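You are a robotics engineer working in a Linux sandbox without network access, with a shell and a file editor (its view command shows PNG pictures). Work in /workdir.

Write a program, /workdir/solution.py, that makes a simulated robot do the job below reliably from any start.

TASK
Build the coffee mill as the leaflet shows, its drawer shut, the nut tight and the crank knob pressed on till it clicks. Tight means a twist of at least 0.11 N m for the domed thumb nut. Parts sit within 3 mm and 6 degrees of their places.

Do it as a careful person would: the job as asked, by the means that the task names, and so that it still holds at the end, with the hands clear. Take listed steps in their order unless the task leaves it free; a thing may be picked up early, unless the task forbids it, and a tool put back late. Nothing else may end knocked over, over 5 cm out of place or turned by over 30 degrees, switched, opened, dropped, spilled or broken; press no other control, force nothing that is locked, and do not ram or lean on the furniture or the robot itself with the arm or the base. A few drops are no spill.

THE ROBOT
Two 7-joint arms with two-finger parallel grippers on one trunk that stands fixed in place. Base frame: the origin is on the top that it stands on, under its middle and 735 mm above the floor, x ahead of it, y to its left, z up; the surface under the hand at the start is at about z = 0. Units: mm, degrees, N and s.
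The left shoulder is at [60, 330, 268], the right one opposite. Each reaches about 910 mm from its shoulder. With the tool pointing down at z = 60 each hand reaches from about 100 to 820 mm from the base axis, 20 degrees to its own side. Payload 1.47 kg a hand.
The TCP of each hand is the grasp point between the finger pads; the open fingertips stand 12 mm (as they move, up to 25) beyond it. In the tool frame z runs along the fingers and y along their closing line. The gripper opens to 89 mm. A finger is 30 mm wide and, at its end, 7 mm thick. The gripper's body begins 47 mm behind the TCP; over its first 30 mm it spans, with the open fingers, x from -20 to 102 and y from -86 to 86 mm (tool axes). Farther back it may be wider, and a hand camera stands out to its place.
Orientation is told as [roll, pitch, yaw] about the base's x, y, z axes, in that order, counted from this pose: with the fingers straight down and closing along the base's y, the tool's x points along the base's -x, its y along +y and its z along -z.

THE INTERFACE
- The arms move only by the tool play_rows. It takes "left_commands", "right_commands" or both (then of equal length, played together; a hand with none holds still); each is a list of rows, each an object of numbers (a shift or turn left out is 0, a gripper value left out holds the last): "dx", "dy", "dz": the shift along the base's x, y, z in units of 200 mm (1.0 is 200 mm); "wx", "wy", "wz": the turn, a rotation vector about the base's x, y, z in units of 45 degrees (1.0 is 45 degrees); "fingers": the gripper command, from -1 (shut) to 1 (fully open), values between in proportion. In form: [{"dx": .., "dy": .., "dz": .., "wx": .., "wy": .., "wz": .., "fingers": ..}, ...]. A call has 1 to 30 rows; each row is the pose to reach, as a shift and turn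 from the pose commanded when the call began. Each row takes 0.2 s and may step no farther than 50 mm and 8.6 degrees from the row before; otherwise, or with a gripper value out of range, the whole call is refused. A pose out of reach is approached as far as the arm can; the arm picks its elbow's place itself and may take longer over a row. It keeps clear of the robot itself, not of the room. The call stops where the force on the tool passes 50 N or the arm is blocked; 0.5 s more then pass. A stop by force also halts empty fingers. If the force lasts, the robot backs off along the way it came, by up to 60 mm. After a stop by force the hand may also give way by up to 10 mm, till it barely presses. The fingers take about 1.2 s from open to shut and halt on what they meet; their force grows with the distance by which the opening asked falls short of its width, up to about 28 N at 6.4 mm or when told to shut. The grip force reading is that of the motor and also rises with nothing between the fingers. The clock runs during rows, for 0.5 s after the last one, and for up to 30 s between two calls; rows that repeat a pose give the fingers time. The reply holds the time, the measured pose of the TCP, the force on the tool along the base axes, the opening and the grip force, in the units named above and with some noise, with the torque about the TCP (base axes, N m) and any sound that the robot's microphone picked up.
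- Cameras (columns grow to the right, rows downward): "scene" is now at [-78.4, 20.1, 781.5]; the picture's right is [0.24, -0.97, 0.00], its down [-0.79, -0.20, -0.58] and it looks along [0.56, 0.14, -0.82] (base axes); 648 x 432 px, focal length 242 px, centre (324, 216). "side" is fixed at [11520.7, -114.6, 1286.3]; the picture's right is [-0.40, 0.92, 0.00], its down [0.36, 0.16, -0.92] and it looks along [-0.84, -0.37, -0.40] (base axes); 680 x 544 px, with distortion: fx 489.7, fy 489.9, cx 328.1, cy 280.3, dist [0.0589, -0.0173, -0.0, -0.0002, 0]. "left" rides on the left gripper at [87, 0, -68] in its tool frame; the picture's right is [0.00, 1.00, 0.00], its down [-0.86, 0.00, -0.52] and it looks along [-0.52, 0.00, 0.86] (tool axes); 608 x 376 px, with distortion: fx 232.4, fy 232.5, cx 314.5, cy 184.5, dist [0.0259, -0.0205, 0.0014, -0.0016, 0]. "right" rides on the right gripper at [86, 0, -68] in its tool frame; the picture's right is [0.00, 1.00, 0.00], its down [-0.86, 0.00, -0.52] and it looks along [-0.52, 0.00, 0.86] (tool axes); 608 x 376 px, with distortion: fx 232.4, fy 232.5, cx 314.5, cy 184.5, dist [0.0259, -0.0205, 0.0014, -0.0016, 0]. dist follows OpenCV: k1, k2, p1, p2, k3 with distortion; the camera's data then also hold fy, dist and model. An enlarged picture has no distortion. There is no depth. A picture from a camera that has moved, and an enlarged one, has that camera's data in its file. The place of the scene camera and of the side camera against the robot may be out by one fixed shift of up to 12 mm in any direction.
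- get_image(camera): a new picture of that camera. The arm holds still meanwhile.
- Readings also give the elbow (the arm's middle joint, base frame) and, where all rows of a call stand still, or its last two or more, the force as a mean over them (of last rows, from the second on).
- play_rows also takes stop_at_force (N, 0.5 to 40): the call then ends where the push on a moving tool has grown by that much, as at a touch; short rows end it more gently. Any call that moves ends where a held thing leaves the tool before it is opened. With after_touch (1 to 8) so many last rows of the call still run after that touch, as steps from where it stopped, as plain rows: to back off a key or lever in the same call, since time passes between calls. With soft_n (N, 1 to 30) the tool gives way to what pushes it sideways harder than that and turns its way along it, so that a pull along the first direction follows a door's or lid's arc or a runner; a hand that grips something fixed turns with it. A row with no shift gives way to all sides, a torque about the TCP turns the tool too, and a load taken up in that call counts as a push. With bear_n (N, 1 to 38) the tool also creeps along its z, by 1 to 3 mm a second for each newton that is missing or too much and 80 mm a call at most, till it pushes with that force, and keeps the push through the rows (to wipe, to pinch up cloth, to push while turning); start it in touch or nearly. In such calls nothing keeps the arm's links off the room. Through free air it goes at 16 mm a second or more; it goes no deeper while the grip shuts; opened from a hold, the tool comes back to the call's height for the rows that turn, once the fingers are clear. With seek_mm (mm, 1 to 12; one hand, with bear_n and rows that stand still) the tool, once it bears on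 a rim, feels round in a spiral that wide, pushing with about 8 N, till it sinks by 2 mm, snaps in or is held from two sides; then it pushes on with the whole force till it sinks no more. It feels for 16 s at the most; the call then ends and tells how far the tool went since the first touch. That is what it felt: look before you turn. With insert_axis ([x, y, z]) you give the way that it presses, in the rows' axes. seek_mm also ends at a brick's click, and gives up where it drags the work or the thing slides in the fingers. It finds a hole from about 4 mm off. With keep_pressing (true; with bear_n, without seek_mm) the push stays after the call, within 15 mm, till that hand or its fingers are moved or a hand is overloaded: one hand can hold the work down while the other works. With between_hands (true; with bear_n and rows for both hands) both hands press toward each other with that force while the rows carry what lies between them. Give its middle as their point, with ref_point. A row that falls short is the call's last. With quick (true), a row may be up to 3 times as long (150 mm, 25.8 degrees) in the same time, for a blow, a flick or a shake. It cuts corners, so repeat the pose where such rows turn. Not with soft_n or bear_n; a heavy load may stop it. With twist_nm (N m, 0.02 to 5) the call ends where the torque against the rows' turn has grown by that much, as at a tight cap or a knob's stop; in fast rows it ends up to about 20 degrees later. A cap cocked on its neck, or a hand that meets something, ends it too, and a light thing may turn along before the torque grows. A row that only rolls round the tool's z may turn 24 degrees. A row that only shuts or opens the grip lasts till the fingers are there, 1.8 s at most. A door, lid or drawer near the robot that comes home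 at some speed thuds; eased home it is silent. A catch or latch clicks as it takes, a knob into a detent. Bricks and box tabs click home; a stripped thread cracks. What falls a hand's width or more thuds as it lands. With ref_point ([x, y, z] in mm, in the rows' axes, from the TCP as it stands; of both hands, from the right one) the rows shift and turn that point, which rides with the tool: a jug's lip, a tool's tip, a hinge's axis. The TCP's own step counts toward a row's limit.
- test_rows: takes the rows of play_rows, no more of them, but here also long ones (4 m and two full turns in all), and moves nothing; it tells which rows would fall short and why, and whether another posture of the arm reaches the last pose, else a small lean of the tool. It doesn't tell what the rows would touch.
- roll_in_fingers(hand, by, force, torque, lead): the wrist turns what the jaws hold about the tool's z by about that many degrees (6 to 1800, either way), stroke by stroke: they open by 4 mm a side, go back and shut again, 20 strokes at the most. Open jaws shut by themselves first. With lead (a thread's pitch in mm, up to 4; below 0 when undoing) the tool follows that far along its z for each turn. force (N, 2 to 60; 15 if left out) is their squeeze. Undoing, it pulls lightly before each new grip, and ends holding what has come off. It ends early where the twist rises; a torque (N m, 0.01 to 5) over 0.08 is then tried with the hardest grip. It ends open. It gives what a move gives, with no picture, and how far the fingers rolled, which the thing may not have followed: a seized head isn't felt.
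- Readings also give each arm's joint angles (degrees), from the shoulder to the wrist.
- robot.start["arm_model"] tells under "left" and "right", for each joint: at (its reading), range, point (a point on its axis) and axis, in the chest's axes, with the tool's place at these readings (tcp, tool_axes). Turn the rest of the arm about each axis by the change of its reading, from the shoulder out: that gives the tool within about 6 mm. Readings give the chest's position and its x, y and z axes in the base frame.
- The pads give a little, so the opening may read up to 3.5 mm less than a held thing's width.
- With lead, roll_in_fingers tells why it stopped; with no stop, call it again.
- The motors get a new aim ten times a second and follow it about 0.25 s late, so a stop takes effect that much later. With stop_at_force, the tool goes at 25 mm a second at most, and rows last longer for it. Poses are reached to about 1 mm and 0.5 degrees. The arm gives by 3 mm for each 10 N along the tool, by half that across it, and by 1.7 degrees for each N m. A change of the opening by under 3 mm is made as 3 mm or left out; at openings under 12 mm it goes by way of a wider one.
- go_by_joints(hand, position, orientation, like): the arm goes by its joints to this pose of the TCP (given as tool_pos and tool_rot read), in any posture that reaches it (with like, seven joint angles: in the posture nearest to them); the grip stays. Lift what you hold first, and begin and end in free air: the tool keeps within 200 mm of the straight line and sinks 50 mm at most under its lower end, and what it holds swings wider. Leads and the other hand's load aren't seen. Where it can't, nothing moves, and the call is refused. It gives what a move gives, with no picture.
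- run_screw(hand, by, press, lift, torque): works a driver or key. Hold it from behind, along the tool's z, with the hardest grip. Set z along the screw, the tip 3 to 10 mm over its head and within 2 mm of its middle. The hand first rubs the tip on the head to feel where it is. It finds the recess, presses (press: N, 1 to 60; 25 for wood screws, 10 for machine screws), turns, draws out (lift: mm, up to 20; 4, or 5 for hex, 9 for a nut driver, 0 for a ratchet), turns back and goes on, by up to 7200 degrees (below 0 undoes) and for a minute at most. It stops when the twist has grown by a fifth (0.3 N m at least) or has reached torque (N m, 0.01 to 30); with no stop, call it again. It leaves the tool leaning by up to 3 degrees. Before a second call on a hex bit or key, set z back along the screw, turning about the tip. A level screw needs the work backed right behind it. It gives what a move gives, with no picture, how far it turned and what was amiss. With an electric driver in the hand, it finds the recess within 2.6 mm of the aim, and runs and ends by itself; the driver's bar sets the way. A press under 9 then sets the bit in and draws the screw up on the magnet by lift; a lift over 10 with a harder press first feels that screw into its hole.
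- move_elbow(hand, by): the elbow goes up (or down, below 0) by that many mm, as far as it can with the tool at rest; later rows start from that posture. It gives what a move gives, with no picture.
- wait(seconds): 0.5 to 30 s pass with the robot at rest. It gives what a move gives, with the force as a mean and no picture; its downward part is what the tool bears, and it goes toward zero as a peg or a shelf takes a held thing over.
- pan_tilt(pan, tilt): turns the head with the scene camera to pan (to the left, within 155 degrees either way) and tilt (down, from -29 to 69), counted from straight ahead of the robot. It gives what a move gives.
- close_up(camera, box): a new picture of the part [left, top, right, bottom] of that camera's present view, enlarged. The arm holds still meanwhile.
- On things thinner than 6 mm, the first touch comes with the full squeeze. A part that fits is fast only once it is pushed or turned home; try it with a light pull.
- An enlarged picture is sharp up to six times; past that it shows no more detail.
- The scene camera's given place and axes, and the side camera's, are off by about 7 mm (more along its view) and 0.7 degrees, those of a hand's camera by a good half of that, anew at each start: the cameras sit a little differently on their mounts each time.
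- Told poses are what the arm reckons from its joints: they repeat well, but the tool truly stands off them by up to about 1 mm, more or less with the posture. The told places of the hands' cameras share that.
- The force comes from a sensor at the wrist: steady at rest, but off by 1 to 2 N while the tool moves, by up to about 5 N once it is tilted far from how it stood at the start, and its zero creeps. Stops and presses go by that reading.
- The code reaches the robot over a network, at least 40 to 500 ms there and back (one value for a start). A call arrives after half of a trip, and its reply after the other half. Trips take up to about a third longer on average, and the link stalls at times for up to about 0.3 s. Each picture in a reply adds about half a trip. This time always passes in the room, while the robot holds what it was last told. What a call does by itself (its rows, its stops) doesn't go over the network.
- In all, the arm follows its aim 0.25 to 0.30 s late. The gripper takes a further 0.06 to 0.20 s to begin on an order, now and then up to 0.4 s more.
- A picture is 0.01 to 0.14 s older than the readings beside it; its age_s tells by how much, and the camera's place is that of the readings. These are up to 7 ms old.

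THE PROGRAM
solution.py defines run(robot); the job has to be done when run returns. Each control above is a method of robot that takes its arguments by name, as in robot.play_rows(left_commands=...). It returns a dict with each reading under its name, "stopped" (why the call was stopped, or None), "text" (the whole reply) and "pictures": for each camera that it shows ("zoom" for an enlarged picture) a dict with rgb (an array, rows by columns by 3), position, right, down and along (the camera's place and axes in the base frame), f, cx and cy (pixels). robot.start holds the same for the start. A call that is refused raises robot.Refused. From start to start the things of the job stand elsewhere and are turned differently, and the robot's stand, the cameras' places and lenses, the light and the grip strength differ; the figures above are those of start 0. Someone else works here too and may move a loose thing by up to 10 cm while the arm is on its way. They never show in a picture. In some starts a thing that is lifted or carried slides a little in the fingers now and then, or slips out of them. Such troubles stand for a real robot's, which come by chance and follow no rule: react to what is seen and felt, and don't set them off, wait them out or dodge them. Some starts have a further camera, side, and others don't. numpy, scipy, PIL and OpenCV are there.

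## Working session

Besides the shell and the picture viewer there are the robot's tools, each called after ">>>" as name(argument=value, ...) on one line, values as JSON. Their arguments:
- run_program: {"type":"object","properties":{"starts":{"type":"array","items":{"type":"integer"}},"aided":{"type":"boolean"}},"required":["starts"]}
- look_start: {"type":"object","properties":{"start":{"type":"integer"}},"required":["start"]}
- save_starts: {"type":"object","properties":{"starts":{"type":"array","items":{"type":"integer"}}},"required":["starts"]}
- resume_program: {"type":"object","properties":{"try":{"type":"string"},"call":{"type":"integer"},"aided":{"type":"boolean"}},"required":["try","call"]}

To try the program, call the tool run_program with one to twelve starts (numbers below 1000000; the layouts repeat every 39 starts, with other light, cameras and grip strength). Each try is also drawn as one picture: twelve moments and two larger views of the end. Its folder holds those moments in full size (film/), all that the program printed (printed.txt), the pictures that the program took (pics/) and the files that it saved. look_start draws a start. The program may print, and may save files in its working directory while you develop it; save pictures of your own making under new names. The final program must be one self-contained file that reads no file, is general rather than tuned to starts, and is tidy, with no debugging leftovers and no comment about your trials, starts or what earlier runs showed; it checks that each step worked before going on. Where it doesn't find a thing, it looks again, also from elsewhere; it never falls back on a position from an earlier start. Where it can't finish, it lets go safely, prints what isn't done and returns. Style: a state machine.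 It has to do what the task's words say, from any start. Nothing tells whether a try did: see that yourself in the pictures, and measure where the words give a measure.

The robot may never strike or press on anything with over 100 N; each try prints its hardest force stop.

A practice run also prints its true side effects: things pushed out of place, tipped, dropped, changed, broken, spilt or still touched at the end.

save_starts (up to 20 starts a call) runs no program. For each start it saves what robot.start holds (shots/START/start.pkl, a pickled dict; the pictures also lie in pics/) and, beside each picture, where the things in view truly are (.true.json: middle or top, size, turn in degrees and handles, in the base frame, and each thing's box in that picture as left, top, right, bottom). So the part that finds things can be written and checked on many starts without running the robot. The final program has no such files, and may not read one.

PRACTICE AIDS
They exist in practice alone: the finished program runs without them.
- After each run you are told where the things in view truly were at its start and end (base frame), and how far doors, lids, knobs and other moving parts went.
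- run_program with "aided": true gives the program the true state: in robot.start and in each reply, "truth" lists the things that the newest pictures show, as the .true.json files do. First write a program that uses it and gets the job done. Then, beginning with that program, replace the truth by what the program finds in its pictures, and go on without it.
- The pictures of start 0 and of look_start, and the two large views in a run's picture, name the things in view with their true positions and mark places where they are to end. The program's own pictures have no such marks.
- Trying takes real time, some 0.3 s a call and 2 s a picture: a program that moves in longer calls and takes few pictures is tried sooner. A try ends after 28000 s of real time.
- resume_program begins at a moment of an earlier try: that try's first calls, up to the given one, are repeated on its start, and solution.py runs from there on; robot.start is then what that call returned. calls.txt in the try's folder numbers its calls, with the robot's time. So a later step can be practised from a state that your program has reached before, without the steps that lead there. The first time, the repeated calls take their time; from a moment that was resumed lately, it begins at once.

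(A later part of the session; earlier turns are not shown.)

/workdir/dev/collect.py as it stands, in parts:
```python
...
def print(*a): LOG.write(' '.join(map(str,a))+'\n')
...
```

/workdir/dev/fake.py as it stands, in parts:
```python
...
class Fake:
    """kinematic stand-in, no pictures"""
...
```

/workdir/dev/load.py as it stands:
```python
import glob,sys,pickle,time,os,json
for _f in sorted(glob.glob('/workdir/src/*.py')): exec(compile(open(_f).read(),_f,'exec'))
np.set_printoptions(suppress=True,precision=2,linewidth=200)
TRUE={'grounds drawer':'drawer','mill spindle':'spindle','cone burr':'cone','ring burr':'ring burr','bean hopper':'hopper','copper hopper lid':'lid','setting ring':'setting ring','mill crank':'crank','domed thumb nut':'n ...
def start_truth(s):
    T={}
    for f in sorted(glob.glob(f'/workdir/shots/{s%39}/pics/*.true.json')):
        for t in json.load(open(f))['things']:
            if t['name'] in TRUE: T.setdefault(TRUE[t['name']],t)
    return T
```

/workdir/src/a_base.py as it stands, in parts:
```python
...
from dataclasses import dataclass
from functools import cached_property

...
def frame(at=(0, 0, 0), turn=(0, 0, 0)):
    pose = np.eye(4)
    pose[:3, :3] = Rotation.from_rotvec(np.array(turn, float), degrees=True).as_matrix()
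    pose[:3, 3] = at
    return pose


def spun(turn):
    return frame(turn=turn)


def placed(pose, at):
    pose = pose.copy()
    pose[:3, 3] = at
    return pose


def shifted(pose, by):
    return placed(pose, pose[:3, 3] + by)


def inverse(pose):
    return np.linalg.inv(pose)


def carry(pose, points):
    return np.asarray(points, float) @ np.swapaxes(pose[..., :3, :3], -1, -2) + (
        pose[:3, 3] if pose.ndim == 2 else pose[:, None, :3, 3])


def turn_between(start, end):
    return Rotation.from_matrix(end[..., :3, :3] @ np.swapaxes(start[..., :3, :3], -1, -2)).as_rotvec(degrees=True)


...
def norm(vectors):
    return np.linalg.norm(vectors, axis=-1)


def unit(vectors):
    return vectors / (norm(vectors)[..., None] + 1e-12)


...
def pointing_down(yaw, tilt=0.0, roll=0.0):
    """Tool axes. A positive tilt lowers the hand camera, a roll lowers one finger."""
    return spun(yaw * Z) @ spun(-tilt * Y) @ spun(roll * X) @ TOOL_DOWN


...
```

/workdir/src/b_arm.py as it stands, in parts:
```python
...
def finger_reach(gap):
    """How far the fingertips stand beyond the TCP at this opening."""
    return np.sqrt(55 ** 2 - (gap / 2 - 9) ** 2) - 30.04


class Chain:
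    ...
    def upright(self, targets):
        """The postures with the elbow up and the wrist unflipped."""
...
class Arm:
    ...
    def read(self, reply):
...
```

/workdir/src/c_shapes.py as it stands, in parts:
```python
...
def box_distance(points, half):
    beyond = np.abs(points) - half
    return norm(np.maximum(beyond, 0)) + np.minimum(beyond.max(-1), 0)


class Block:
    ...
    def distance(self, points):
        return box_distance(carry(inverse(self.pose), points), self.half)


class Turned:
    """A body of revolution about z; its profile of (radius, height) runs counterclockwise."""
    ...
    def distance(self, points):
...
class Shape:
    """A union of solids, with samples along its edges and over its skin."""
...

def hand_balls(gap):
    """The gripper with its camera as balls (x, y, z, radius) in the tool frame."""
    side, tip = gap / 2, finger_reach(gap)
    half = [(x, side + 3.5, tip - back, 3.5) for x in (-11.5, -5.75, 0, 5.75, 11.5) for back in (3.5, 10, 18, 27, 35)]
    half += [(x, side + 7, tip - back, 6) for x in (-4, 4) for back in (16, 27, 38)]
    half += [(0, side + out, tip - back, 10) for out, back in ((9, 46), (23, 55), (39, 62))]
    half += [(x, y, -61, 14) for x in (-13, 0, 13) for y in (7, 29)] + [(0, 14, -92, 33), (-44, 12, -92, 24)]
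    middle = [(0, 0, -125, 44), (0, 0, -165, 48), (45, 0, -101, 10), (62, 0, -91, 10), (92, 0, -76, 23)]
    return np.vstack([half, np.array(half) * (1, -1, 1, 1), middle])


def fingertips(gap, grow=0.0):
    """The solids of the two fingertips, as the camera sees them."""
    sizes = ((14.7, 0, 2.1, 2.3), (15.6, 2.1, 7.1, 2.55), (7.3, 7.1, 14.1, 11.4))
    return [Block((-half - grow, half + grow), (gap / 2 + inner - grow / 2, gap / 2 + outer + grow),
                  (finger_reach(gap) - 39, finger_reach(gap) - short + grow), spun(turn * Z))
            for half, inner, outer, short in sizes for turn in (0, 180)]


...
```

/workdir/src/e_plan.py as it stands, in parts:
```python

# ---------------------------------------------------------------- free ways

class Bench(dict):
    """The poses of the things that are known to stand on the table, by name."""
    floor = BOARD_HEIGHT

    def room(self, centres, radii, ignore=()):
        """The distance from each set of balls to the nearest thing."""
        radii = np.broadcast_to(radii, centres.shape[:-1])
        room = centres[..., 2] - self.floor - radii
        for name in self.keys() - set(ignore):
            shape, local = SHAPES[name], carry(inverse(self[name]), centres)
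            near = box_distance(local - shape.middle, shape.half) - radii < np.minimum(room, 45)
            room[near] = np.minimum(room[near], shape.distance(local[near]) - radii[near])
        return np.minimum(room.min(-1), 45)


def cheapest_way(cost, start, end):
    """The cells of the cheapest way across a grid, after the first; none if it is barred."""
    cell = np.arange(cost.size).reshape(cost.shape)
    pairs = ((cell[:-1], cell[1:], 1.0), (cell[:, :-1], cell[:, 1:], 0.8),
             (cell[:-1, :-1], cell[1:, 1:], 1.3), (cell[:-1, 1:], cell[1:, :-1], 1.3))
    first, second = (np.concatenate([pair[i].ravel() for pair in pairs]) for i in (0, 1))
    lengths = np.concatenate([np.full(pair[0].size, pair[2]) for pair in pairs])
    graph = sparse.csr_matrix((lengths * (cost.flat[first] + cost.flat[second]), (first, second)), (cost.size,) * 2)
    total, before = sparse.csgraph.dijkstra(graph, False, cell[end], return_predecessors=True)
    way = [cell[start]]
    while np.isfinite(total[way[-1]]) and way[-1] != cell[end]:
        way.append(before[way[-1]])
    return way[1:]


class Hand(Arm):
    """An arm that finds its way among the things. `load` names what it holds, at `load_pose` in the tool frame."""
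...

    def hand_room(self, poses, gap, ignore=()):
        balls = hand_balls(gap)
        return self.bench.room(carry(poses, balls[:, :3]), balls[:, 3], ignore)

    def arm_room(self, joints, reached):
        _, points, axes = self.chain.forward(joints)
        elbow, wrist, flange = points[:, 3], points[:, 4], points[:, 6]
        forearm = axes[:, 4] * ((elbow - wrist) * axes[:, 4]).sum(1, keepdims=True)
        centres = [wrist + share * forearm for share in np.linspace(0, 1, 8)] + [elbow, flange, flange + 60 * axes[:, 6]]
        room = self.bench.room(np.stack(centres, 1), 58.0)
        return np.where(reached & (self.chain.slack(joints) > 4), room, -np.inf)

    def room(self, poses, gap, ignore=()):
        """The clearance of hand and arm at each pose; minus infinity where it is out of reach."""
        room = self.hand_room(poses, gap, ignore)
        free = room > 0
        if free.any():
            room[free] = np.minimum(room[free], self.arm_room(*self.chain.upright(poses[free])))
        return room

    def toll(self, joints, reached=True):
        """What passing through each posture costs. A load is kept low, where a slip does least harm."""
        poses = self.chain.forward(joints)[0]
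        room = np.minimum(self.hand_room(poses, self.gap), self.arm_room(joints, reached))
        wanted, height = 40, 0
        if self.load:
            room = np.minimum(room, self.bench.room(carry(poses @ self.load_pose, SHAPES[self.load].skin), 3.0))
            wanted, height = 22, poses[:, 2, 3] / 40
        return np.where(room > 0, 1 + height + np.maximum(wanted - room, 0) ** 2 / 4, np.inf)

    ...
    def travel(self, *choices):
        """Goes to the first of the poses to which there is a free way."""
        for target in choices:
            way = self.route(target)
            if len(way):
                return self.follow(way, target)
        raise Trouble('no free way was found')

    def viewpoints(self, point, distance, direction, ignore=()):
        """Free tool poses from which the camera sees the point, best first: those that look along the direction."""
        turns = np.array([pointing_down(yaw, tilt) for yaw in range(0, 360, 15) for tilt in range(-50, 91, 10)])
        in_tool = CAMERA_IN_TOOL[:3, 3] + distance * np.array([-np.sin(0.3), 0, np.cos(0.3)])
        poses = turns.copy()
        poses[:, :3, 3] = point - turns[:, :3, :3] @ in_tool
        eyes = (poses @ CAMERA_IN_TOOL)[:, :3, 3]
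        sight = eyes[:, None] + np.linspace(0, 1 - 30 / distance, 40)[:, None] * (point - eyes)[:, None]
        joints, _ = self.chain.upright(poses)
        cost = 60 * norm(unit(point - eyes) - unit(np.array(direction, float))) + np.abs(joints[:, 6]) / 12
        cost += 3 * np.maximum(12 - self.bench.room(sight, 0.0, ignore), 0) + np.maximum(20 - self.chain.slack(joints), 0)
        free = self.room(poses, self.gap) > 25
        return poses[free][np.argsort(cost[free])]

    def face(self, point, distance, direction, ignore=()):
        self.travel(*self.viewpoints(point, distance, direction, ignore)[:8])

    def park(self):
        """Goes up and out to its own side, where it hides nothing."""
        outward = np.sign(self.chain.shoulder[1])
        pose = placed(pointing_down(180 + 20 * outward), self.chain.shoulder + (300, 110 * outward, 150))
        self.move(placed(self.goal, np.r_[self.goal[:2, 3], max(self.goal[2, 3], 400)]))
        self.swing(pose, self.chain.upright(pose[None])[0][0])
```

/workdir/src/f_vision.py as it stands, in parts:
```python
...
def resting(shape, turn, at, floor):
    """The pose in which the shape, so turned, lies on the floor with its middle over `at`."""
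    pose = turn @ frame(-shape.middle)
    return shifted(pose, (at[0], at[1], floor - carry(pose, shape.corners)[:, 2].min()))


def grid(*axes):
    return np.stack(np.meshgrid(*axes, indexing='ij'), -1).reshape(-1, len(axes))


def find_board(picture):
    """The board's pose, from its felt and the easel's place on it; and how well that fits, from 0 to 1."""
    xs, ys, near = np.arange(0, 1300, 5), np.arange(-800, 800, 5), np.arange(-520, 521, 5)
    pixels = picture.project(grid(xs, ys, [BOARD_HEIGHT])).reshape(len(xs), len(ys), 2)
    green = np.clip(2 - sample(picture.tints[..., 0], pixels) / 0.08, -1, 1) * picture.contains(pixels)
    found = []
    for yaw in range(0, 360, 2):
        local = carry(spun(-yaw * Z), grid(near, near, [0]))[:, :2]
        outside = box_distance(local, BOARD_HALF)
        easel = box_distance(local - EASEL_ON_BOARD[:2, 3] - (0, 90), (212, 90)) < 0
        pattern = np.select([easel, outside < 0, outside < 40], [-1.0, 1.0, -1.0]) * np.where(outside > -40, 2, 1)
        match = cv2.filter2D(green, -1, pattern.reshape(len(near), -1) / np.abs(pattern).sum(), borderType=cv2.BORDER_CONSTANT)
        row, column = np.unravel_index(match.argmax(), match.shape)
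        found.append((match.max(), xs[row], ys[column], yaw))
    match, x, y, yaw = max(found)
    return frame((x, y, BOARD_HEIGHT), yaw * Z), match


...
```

View /tmp/a.png

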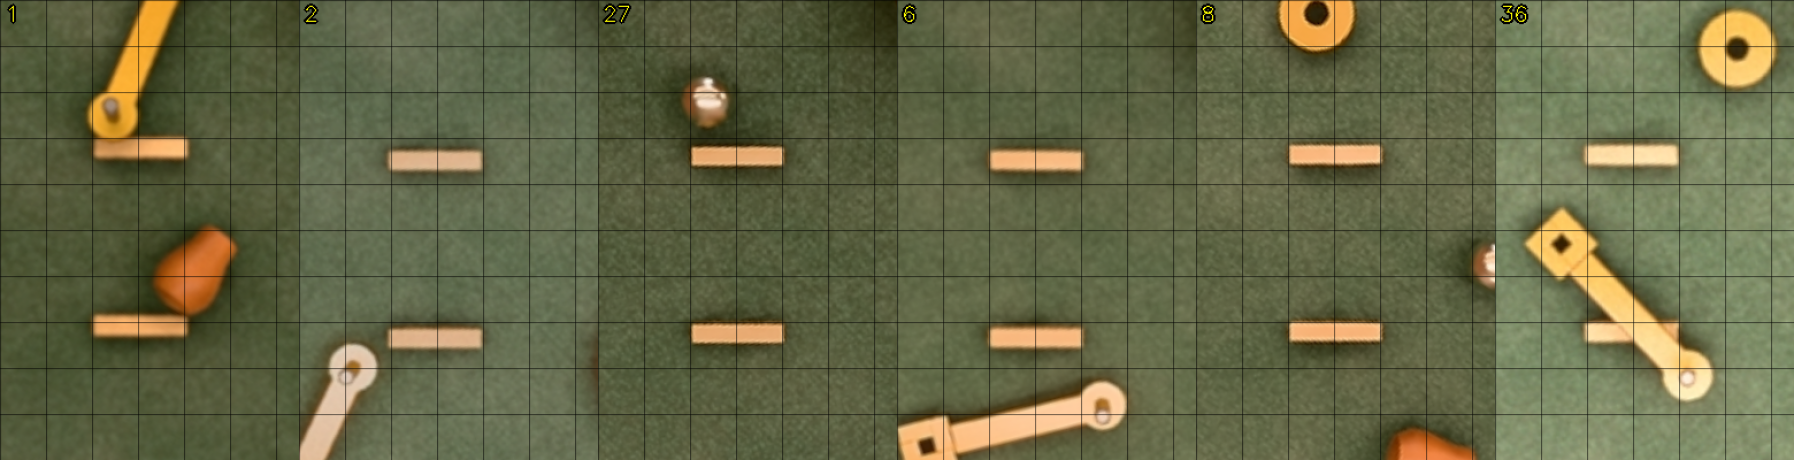

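```bash
cd /workdir; python3 - <<'E'
f='src/c_shapes.py'; s=open(f).read()
a=s.index('def hand_balls'); b=s.index('def fingertips')
s=s[:a]+'''FINGER_BALLS = np.array(
    [(x, 3.5, -back, 3.5) for x in (-11.5, -5.75, 0, 5.75, 11.5) for back in (3.5, 10, 18, 27, 35)]
    + [(x, 8, -back, 6) for x in (-2, 2) for back in (17, 27, 38)]
    + [(0, out, -back, 10) for out, back in ((9, 46), (23, 55), (39, 62))])
BODY_BALLS = np.array(
    [(x, y, -61, 14) for x in (-13, 0, 13) for y in (-29, -7, 7, 29)]
    + [(x, side * y, -92, radius) for x, y, radius in ((0, 14, 33), (-44, 12, 24)) for side in (-1, 1)]
    + [(0, 0, -125, 44), (0, 0, -165, 48), (45, 0, -101, 10), (62, 0, -91, 10), (92, 0, -76, 23)])


def hand_balls(poses, gaps):
    """The centres and radii of balls that fill the gripper and its camera, at each pose and opening."""
    gaps = np.broadcast_to(gaps, len(poses))[:, None, None]
    finger = FINGER_BALLS[:, :3] + gaps / 2 * Y + finger_reach(gaps) * Z
    body = np.broadcast_to(BODY_BALLS[:, :3], (len(poses), len(BODY_BALLS), 3))
    radii = np.r_[FINGER_BALLS[:, 3], FINGER_BALLS[:, 3], BODY_BALLS[:, 3]]
    return carry(poses, np.hstack([finger, finger * (1, -1, 1), body])), radii


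'''+s[b:]
open(f,'w').write(s)

f='src/e_plan.py'; s=open(f).read()
a=s.index('class Bench'); b=s.index('def cheapest_way')
s=s[:a]+'''class Bench(dict):
    """The poses of the things that are known to stand on the table, by name."""

    def room(self, centres, radii, names=None):
        """The distance from each set of balls to the nearest of the named things, or of all."""
        radii = np.broadcast_to(radii, centres.shape[:-1])
        room = np.full(radii.shape, AMPLE_ROOM)
        for name in self.keys() if names is None else self.keys() & set(names):
            shape, local = SHAPES[name], carry(inverse(self[name]), centres)
            near = box_distance(local - shape.middle, shape.half) - radii < room
            room[near] = np.minimum(room[near], shape.distance(local[near]) - radii[near])
        return room.min(-1)

    def sight(self, eyes, point, names=None):
        """How far the lines from the eyes to the point pass from the things."""
        return self.room(eyes[:, None] + np.linspace(0, 0.88, 30)[:, None] * (point - eyes)[:, None], 0.0, names)


'''+s[b:]
s=s.replace("# ---------------------------------------------------------------- free ways\n","# ---------------------------------------------------------------- free ways\n\nAMPLE_ROOM = 45.0\n\n")
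a=s.index('    def hand_room'); b=s.index('    def arm_room')
s=s[:a]+'''    def hand_room(self, poses, gaps, names=None):
        return self.bench.room(*hand_balls(poses, gaps), names)

'''+s[b:]
a=s.index('    def room(self, poses'); b=s.index('    def toll')
s=s[:a]+'''    def strain(self, poses):
        """What it costs the arm to reach each pose; infinite where it cannot."""
        joints, reached = self.chain.upright(poses)
        room, slack = self.arm_room(joints, reached), self.chain.slack(joints)
        cost = np.maximum(25 - slack, 0) ** 2 / 20 + np.maximum(30 - room, 0) / 3 + np.abs(joints[:, 6]) / 60
        return np.where(room > 5, cost, np.inf)

'''+s[b:]
a=s.index('    def viewpoints'); b=s.index('    def park')
s=s[:a]+'''    def face(self, point, distance, direction):
        """Goes to where the camera sees the point from that far, looking along the direction as nearly as it can."""
        poses = np.array([pointing_down(yaw, tilt) for yaw in range(0, 360, 15) for tilt in range(-50, 91, 10)])
        in_tool = CAMERA_IN_TOOL[:3, 3] + distance * np.array([-np.sin(0.3), 0, np.cos(0.3)])
        poses[:, :3, 3] = point - poses[:, :3, :3] @ in_tool
        eyes = (poses @ CAMERA_IN_TOOL)[:, :3, 3]
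        cost = 60 * norm(unit(point - eyes) - unit(np.array(direction, float))) + 3 * self.strain(poses)
        cost += 3 * np.maximum(12 - self.bench.sight(eyes, point, ['easel']), 0)
        cost[self.hand_room(poses, self.gap) < 25] = np.inf
        self.travel(*(poses[i] for i in np.argsort(cost)[:8] if np.isfinite(cost[i])))

'''+s[b:]
open(f,'w').write(s)
E
cat > src/d_kit.py <<'E'


# ---------------------------------------------------------------- the kit

BOARD_HALF = np.array([384.0, 274.0])
BOARD_HEIGHT = 9.0
CASE_HEIGHT = 98.0
CRANK_ARM = 78.1
SPINDLE_TIP = np.array([0, 0, 109.0])
PIN_TIP = np.array([CRANK_ARM, 0, 25])
DRAWER_KNOB = np.array([0, -25.6, 25])

ON_BOARD = {'board': np.eye(4), 'easel': frame((0, 75, 0)), 'stand': frame((-160, 0, 0)), 'rests': frame((266.5, -140, 0)),
            'case': frame((0, -45, 0)), 'spindle': frame((-160, 0, 18))}
CASE_TOP = Shape(Block((-60, 60), (-58, 58), (90.4, 98)), Turned([(20.6, 98), (20.62, 98), (20.62, 98.02), (20.6, 98.02)]))
FIXTURES = {
    'table': Shape(Block((0, 1300), (-800, 800), (-50, 0)), spacing=2000),
    'board': Shape(Block((-390, 390), (-280, 280), (-BOARD_HEIGHT, 0)), spacing=2000),
    'easel': Shape(Block((-212, 212), (0, 60), (0, 300), spun(-27 * X)), Block((-212, 212), (60, 195), (0, 200)), spacing=50),
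    'stand': Shape(Block((-20, 20), (-20, 20), (0, 18))),
    'rests': Shape(*(Block((x - 4, x + 4), (-20, 20), (0, 8)) for x in (-39, 39))),
    'case': Shape(*CASE_TOP.solids, Block((-61.5, 61.5), (-53, 59.5), (0, 10)), Block((-54, 54), (-52, 52), (56, 90.4)),
                  Block((-54, -30.25), (-52, 52), (10, 56)), Block((30.25, 54), (-52, 52), (10, 56)),
                  Block((-30.25, 30.25), (44, 52), (10, 56))),
    'other hand': Shape(Block((-70, 115), (-70, 70), (-310, -35)), Block((-16, 16), (-35, 35), (-35, 25)), spacing=2000),
}
GROUND = ('table', 'board')


@dataclass
class Hold:
    """Where the pads may meet a part: y of the pose is their closing line, z their usual way in. The fingertips go
    `depth` beyond that point."""
    pose: np.ndarray
    width: float
    depth: float
    cost: float


def hold(at, width, depth, yaw=0.0, roll=0.0, cost=0.0):
    return Hold(placed(pointing_down(yaw, 0, roll), at), width, depth, cost)


@dataclass
class Seat:
    """A part's place in the case's frame. The other figures are distances from there, back along the way in: where it
    arrives, where it first meets its guide, and between which it may be let go."""
    pose: np.ndarray
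    guide: str
    arrive: float
    entry: float
    let_go: tuple = (0.0, 0.0)
    back: tuple = (0.0, 0.0, 1.0)
    centred: bool = False


@dataclass
class Part:
    """`attitudes` are the turns, from upright, in which it can lie, the usual one first. `glint` is what shows of a
    part that mirrors the felt."""
    shape: Shape
    tone: str
    seat: Seat
    holds: list
    attitudes: list
    is_round: bool = True
    glint: Shape = None

    @property
    def looks(self):
        return self.glint or self.shape


def over(axis, *angles):
    return [spun(angle * axis) for angle in angles]


PARTS = {
    'drawer': Part(
        Shape(Block((-29.4, -25.9), (0, 94), (0, 43)), Block((25.9, 29.4), (0, 94), (0, 43)),
              Block((-25.9, 25.9), (0, 3.5), (0, 43)), Block((-25.9, 25.9), (90.5, 94), (0, 43)),
              Block((-25.9, 25.9), (3.5, 90.5), (0, 3.5)), Block((-35.8, 35.8), (-6, 0), (0, 49.5)),
              Turned([(0, 6), (4.2, 6), (4.2, 14), (8.8, 18), (8.8, 25.6), (0, 25.6)], frame((0, 0, 25), 90 * X), 16)),
        'warm', Seat(frame((0, -52, 11.3)), 'case', 115, 94, (48, 75), -Y),
        [hold((0, y, 34), 59, 8, yaw, cost=cost) for yaw in (90, 270) for y, cost in ((25, 0), (45, 6))],
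        over(Y, 0, 90, -90, 180), is_round=False),
    'spindle': Part(
        Shape(Turned([(0, -16), (4, -16), (4, 0), (11, 0), (11, 3), (5, 3), (5, 91), (0, 91)], sides=24),
              Block((-3.2, 3.2), (-3.2, 3.2), (91, 99)), Turned([(0, 99), (3, 99), (3, 108), (2, 109), (0, 109)], sides=16)),
        'steel', Seat(frame((0, 0, 78)), 'case', 58, 16),
        [hold((0, 0, 78), 10, 9), hold((0, 0, 55), 10, 5, cost=2)], over(Y, 94.4)),
    'cone': Part(
        Shape(Turned([(5.5, 0), (13.5, 0), (9, 25), (5.5, 25)])),
        'dark', Seat(frame((0, 0, 81)), 'spindle', 124, 106, (6, 34), centred=True),
        [hold((0, 0, 18), 21.5, 3.5), hold((0, 0, 11), 23, 4, cost=3)], over(Y, 0, 100.2, 180)),
    'ring burr': Part(
        Shape(Turned([(15.5, 0), (20, 0), (20, 29.4), (19.4, 30), (14.2, 30)])),
        'dark', Seat(frame((0, 0, 78)), 'case', 127, 20, (0, 14)),
        [hold((0, 0, 24), 40, 4), hold((0, 0, 15), 40, 5, cost=2)], over(Y, 0, 90, 180)),
    'hopper': Part(
        Shape(Turned([(20.8, 0), (25, 0), (25, 11), (34.4, 18.3), (44.5, 33.5), (45.8, 44), (42.7, 44), (41.3, 34.5),
                      (32, 20.5), (20.8, 12)], sides=48)),
        'warm', Seat(frame((0, 0, 98)), 'case', 110, 10),
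        [hold((0, 43, 39), 5.5, 4, yaw, roll) for yaw, roll in ((0, -6), (180, 6))], over(Y, 0, 180)),
    'lid': Part(
        Shape(Turned([(5.6, 0), (41, 0), (41, 5.5), (46.4, 5.5), (46.4, 8.6), (13.1, 14.7), (13.1, 24), (5.6, 24)], sides=48)),
        'warm', Seat(frame((0, 0, 136.5)), 'spindle', 70, 50.5, centred=True),
        [hold((0, 0, 20.5), 26.2, 4)], over(Y, 0, 180, 160)),
    'setting ring': Part(
        Shape(Turned([(5.6, 0), (17, 0), (17, 7.3), (16.1, 8.2), (5.6, 8.2)])),
        'warm', Seat(frame((0, 0, 160.5)), 'spindle', 46, 26.5), [hold((0, 0, 5.5), 34, 3.2)], over(Y, 0, 90)),
    'crank': Part(
        Shape(Block((-11, -3.7), (-11, 11), (0, 8)), Block((3.7, 11), (-11, 11), (0, 8)),
              Block((-3.7, 3.7), (-11, -3.7), (0, 8)), Block((-3.7, 3.7), (3.7, 11), (0, 8)), Block((11, 70), (-5.7, 5.7), (0, 8)),
              Turned([(0, 0), (10, 0), (10, 8), (3.5, 8), (3.5, 25), (0, 25)], frame((CRANK_ARM, 0, 0)), 24)),
        'warm', Seat(frame((0, 0, 169)), 'spindle', 38, 18),
        [hold((x, 0, 5.5), width, 3.2, yaw, cost=cost) for yaw in (0, 180) for x, width, cost in ((0, 22, 0), (34, 11.4, 8))],
        over(X, 0, 30, -30, 90, -90), is_round=False),
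    'nut': Part(
        Shape(Turned([(0, 0), (11.2, 0), (11.2, 12), (9.5, 16), (5.3, 19), (0, 20)])),
        'steel', Seat(frame((0, 0, 183)), 'spindle', 22, 4), [hold((0, 0, 9), 22.4, 5)], over(Y, 0),
        glint=Shape(Turned([(0, 10), (5, 10.8), (8, 12.8), (9.2, 15.5), (8, 18.2), (5, 20.2), (0, 21)]))),
    'knob': Part(
        Shape(Turned([(3.6, 0), (8.65, 0), (8.65, 5.6), (13.1, 19.5), (13.6, 26.2), (10.1, 35), (0.01, 35), (0.01, 18), (3.6, 18)])),
        'red', Seat(frame((CRANK_ARM, 0, 178.5)), 'crank', 32, 15.5), [hold((0, 0, 23), 27, 8)], over(Y, 77.4, 0, 180)),
}
SHAPES = {**FIXTURES, **{name: part.shape for name, part in PARTS.items()}}
E
sed -i 's/EASEL_ON_BOARD\[:2, 3\]/ON_BOARD["easel"][:2, 3]/; s/"easel"/'"'easel'"'/' src/f_vision.py
cat > src/g_grasp.py <<'E'


# ---------------------------------------------------------------- grasps

SPINS = np.array(over(Z, *range(0, 360, 15)))
STAND_OFF = 65.0
BLOCKED = 100.0


@dataclass
class Grasps:
    """Tool poses in a part's frame, each with the part's width there, the opening on the way in, and a cost."""
    poses: np.ndarray
    widths: np.ndarray
    openings: np.ndarray
    costs: np.ndarray

    def __getitem__(self, chosen):
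        return Grasps(self.poses[chosen], self.widths[chosen], self.openings[chosen], self.costs[chosen])


@cache
def grasps(name):
    """All the ways to take the part in which the hand touches it with the pads only."""
    part, found = PARTS[name], []
    for held, tilt, offset, shallower, spare in itertools.product(
            part.holds, range(-180, 180, 10), (0, -6, 6, -11, 11), (0, 3), (20, 10)):
        if held.depth - shallower >= 2:
            pose = held.pose @ spun(tilt * Y) @ frame((offset, 0, held.depth - shallower - finger_reach(held.width)))
            cost = held.cost + (offset / 5) ** 2 + 1.5 * shallower + 0.4 * (20 - spare)
            found.append((pose, held.width, min(held.width + spare, FULL_GAP - 1), cost))
    found, alone = Grasps(*map(np.array, zip(*found))), Bench({name: np.eye(4)})
    found = found[alone.room(*hand_balls(found.poses, found.widths + 5)) > -0.5]
    for back in (0, 15, 30):
        found = found[alone.room(*hand_balls(found.poses @ frame(-back * Z), found.openings)) > 1]
    return found


@dataclass
class Plan:
    """Take `name` with the tool at `grasp` in its frame, and let it go at `place`: on the mill, or aside."""
    name: str
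    grasp: np.ndarray
    width: float
    opening: float
    place: np.ndarray
    lift: float
    blockers: list


class Planner:
    """Finds a grasp that suits both where a part lies and where it is to go."""

    def __init__(self, hand, built):
        self.hand, self.bench, self.built = hand, hand.bench, built

    def loose(self, name):
        return [other for other in PARTS if other in self.bench and other != name and other not in self.built]

    def access_room(self, tools, held, names):
        """The hand's clearance as it comes in open and shuts, or opens and leaves."""
        stages = [(tools, held.widths)] + [(tools @ frame(-back * Z), held.openings) for back in (0, 15, 35, STAND_OFF)]
        return np.min([self.hand.hand_room(poses, gaps, names) for poses, gaps in stages], 0)

    def access_cost(self, name, tools, held):
        cost = held.costs + (np.degrees(np.arccos(-tools[:, 2, 2])) / 22) ** 2
        fixed = self.bench.keys() - {name, *GROUND, *self.loose(name)}
        checks = [lambda i: np.where(self.hand.hand_room(tools[i], held.widths[i], GROUND) > 1, 0, np.inf),
                  lambda i: tightness(self.access_room(tools[i], held[i], fixed), 1.0, np.inf),
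                  lambda i: self.hand.strain(tools[i]),
                  lambda i: self.hand.strain(tools[i] @ frame(-STAND_OFF * Z)) / 2,
                  lambda i: tightness(self.access_room(tools[i], held[i], self.loose(name)), 2.0, BLOCKED)]
        for check in checks:
            alive = np.isfinite(cost)
            if alive.any():
                cost[alive] += check(alive)
        return cost

    def picks(self, name):
        """The grasps that the arm can make where the part lies, each at its best turn round the part's axis, and that turn."""
        found, pose = grasps(name), self.bench[name]
        spins = SPINS if PARTS[name].is_round else SPINS[:1]
        tools = pose @ spins @ found.poses[:, None]
        steep = (tools[..., 2, 2] < -0.5) & (np.abs(tools[..., 2, 1]) < (0.2 if PARTS[name].is_round else 0.6))
        cost = np.full(steep.shape, np.inf)
        cost[steep] = self.access_cost(name, tools[steep], found[np.nonzero(steep)[0]])
        alive = np.isfinite(cost)
        if alive.any():
            eyes = (tools[alive] @ frame(-STAND_OFF * Z) @ CAMERA_IN_TOOL)[:, :3, 3]
            sight = self.bench.sight(eyes, carry(pose, SHAPES[name].middle), self.bench.keys() - {name, *GROUND})
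            cost[alive] += 2 * np.maximum(10 - sight, 0)
        best = [i for i in np.argsort(cost.min(1)) if alive[i].any()][:150]
        return Grasps(found.poses, found.widths, found.openings, cost.min(1))[best], spins[cost.argmin(1)][best]

    def plan(self, name, places, lifts, costs):
        """The cheapest plan that ends at one of the places, or None."""
        found, spins = self.picks(name)
        best, least = None, np.inf
        for first in range(0, len(spins), 10):
            if found.costs[first] < least:
                some, where = grid(np.arange(first, min(first + 10, len(spins))), np.arange(len(places))).T
                total = self.access_cost(name, places[where] @ found.poses[some], found[some]) + costs[where]
                if total.min() < least:
                    best, least = (some[total.argmin()], where[total.argmin()]), total.min()
        if best is None:
            return None
        held, spin, place = found[[best[0]]], spins[best[0]], places[best[1]]
        tools = np.array([self.bench[name] @ spin, place]) @ held.poses[0]
        blockers = [other for other in self.loose(name)
                    if self.access_room(tools, held, [other]).min() < 2 or self.lies_on(other, name)]
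        return Plan(name, spin @ held.poses[0], held.widths[0], held.openings[0], place @ inverse(spin), lifts[best[1]], blockers)

    def lies_on(self, upper, name):
        skin = carry(self.bench[name], SHAPES[name].skin)
        return self.bench.room(skin + 6 * Z, 0.0, [upper]) < min(self.bench.room(skin, 0.0, [upper]), 0) - 1.5

    def drawer_lane(self):
        seat = PARTS['drawer'].seat
        return carry(self.bench['case'] @ seat.pose, grid(np.linspace(-24, 24, 5), np.arange(-seat.arrive - 30, -10, 12), [10]))

    def to_mill(self, name, seats, costs):
        """The plan to bring the part to one of these poses, or to as near as it may be let go."""
        seat = PARTS[name].seat
        back, lifts = self.bench['case'][:3, :3] @ seat.back, np.arange(seat.let_go[0], seat.let_go[1] + 1, 7)
        places = np.array([shifted(pose, lift * back) for pose in seats for lift in lifts])
        plan = self.plan(name, places, np.tile(lifts, len(seats)), (np.array(costs)[:, None] + 0.15 * lifts).ravel())
        if plan and name == 'drawer':
            plan.blockers += [other for other in self.loose(name) if self.bench.room(self.drawer_lane(), 20.0, [other]) < 0]
        return plan

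    def free_spots(self, name):
        """Spots on the board with room all round the part, within easy reach and near to where it is."""
        shape = SHAPES[name]
        spots = carry(self.bench['board'], grid(np.arange(-320, 321, 20), np.arange(-220, 21, 20), [10]))
        room = np.min([self.bench.room(spots[:, None], 0.0, self.bench.keys() - set(GROUND)) * 0 + self.spacing(spots, other)
                       for other in self.bench.keys() - set(GROUND)], 0) - norm(shape.half[:2])
        if 'drawer' not in self.built:
            room = np.minimum(room, norm(spots[:, None] - self.drawer_lane()).min(1) - norm(shape.half[:2]) - 15)
        cost = 4 * np.maximum(45 - room, 0) + np.abs(norm((spots - self.hand.chain.shoulder)[:, :2]) - 470) / 2
        cost += norm(spots - self.bench.get(name, self.hand.pose)[:3, 3]) / 3
        return spots[np.argsort(cost)[:2]]

    def spacing(self, spots, other):
        return SHAPES[other].distance(carry(inverse(self.bench[other]), spots))

    def places_aside(self, name):
        """Free poses on the board, and what they cost: the usual attitude least."""
        part = PARTS[name]
        places = [resting(part.shape, spin @ attitude, spot, BOARD_HEIGHT)
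                  for spot in self.free_spots(name) for attitude in part.attitudes for spin in SPINS[::2]]
        return np.array(places), np.array([0.5 * norm(turn_between(part.attitudes[0], attitude))
                                           for _ in range(2) for attitude in part.attitudes for _ in SPINS[::2]])

    def aside(self, name):
        places, costs = self.places_aside(name)
        return self.plan(name, places, np.zeros(len(places)), costs)


def tightness(room, least, penalty):
    return np.where(room > least, np.maximum(10 - room, 0) ** 2 / 8, penalty)
E
sed -i 's/from functools import cached_property/from functools import cache, cached_property/' src/a_base.py
python3 - <<'E'
f='/workdir/src/g_grasp.py'; s=open(f).read()
s=s.replace('''        room = np.min([self.bench.room(spots[:, None], 0.0, self.bench.keys() - set(GROUND)) * 0 + self.spacing(spots, other)
                       for other in self.bench.keys() - set(GROUND)], 0) - norm(shape.half[:2])
''','''        room = np.min([SHAPES[other].distance(carry(inverse(self.bench[other]), spots))
                       for other in self.bench.keys() - set(GROUND)], 0) - norm(shape.half[:2])
''').replace('''    def spacing(self, spots, other):
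        return SHAPES[other].distance(carry(inverse(self.bench[other]), spots))

''','')
open(f,'w').write(s)
E
cat > dev/t15.py <<'E'
exec(open('/workdir/dev/fake.py').read())
def true_bench(s):
    T=start_truth(s); board=frame(T['board']['centre'][:2]+[9],T['board']['yaw']*Z); b=Bench(table=np.eye(4))
    for k,v in ON_BOARD.items(): b[k]=board@v
    for n,p in PARTS.items():
        if n in T and n!='spindle': b[n]=resting(p.shape,spun(T[n]['yaw']*Z)@p.attitudes[0],T[n]['centre'],9)
    return b
def tl(P): return int(round(np.degrees(np.arctan2(-P[2,0],-P[2,2]))))
if __name__=='__main__':
  for s in map(int,sys.argv[1:]):
    b=true_bench(s); R=Fake(s); H=Hand(R,'left' if b['case'][1,3]>0 else 'right',b); built={}; PL=Planner(H,built); o=[]; t=time.time()
    flip=spun(180*Z) if b['case'][0,0]>0 else np.eye(4)
    for n,part in PARTS.items():
        if n not in b: o.append(n+' unseen'); continue
        S=b['case']@(flip if n in('crank','knob') else np.eye(4))@part.seat.pose
        seats=S@SPINS if part.is_round else S[None]
        for k in range(5):
            pl=PL.to_mill(n,seats,np.zeros(len(seats)))
            if pl and not pl.blockers: break
            m=pl.blockers[0] if pl else n; a=PL.aside(m)
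            if a and a.blockers: m=a.blockers[0]; a=PL.aside(m)
            o.append('[%s %s %s]'%('blk' if pl else 'none',m,a and tl(b[m]@a.grasp)))
            if not a: break
            b[m]=a.place
        if pl: o.append('%s %d%s%s'%(n[:4],tl(b[n]@pl.grasp),'' if not pl.lift else '^%d'%pl.lift,'n' if pl.opening-pl.width<15 else '')+('>%d'%tl(pl.place@pl.grasp) if n=='knob' else ''))
        b[n]=S; built[n]=1
    print(s,H.side[0],*o,'%.0fs'%(time.time()-t),sep=' | ',flush=True)
E
python3 dev/t15.py 0 1 2 3 6 8 27 36
```

```text
0 | l | draw 0^55 | spin -10 | cone -10^27 | ring -20^14 | hopp 20 | lid 10 | sett 30 | cran 30 | nut 10 | knob 3>80 | 28s
1 | l | draw 40^62 | spin -10 | cone -30^20 | ring 20^14 | hopp 20 | lid 10 | sett 30 | cran 0 | nut 10 | knob -47>30 | 24s
2 | r | [blk setting ring 10] | draw 0^69 | spin 10 | cone 30^34 | ring 40^14 | hopp 20 | lid -30 | sett -10 | cran -60 | nut 10 | knob 37>-40 | 34s
3 | r | [blk crank 10] | [blk setting ring 10] | [blk knob -17] | draw 0^69 | spin 10 | cone 30^34 | ring 40^14 | hopp 20 | lid -60 | sett 10 | cran 10 | nut -10 | knob 37>-40 | 43s
6 | r | [blk nut 30] | [blk knob 3] | draw 30^62 | spin 10 | cone 40^20 | ring 40^14 | hopp 20 | lid -30 | sett 10 | [none crank None] | nut 10 | knob -7>70 | 37s
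8 | l | [blk crank -10] | draw 40^55 | spin -10 | cone -10^27 | ring -40^14 | hopp 20 | [none lid None] | sett 10 | cran -10 | nut 10 | knob 33>110 | 30s
27 | r | [blk ring burr 10] | [blk setting ring 10] | [blk crank 20] | draw 30^62 | spin 10 | cone 40^20 | ring 40^14 | hopp 20 | lid -40 | sett 10 | cran 10 | nut -10 | knob 27n>-50 | 49s
36 | r | [blk nut 10] | [blk knob 3] | draw 20^69 | spin 10 | cone 30^34 | ring 40^14 | hopp 20 | lid -50 | sett -10 | cran 20 | nut 10 | knob 3>80 | 39s/workdir/src/g_grasp.py:66: RuntimeWarning: invalid value encountered in arccos
  cost = held.costs + (np.degrees(np.arccos(-tools[:, 2, 2])) / 22) ** 2
```

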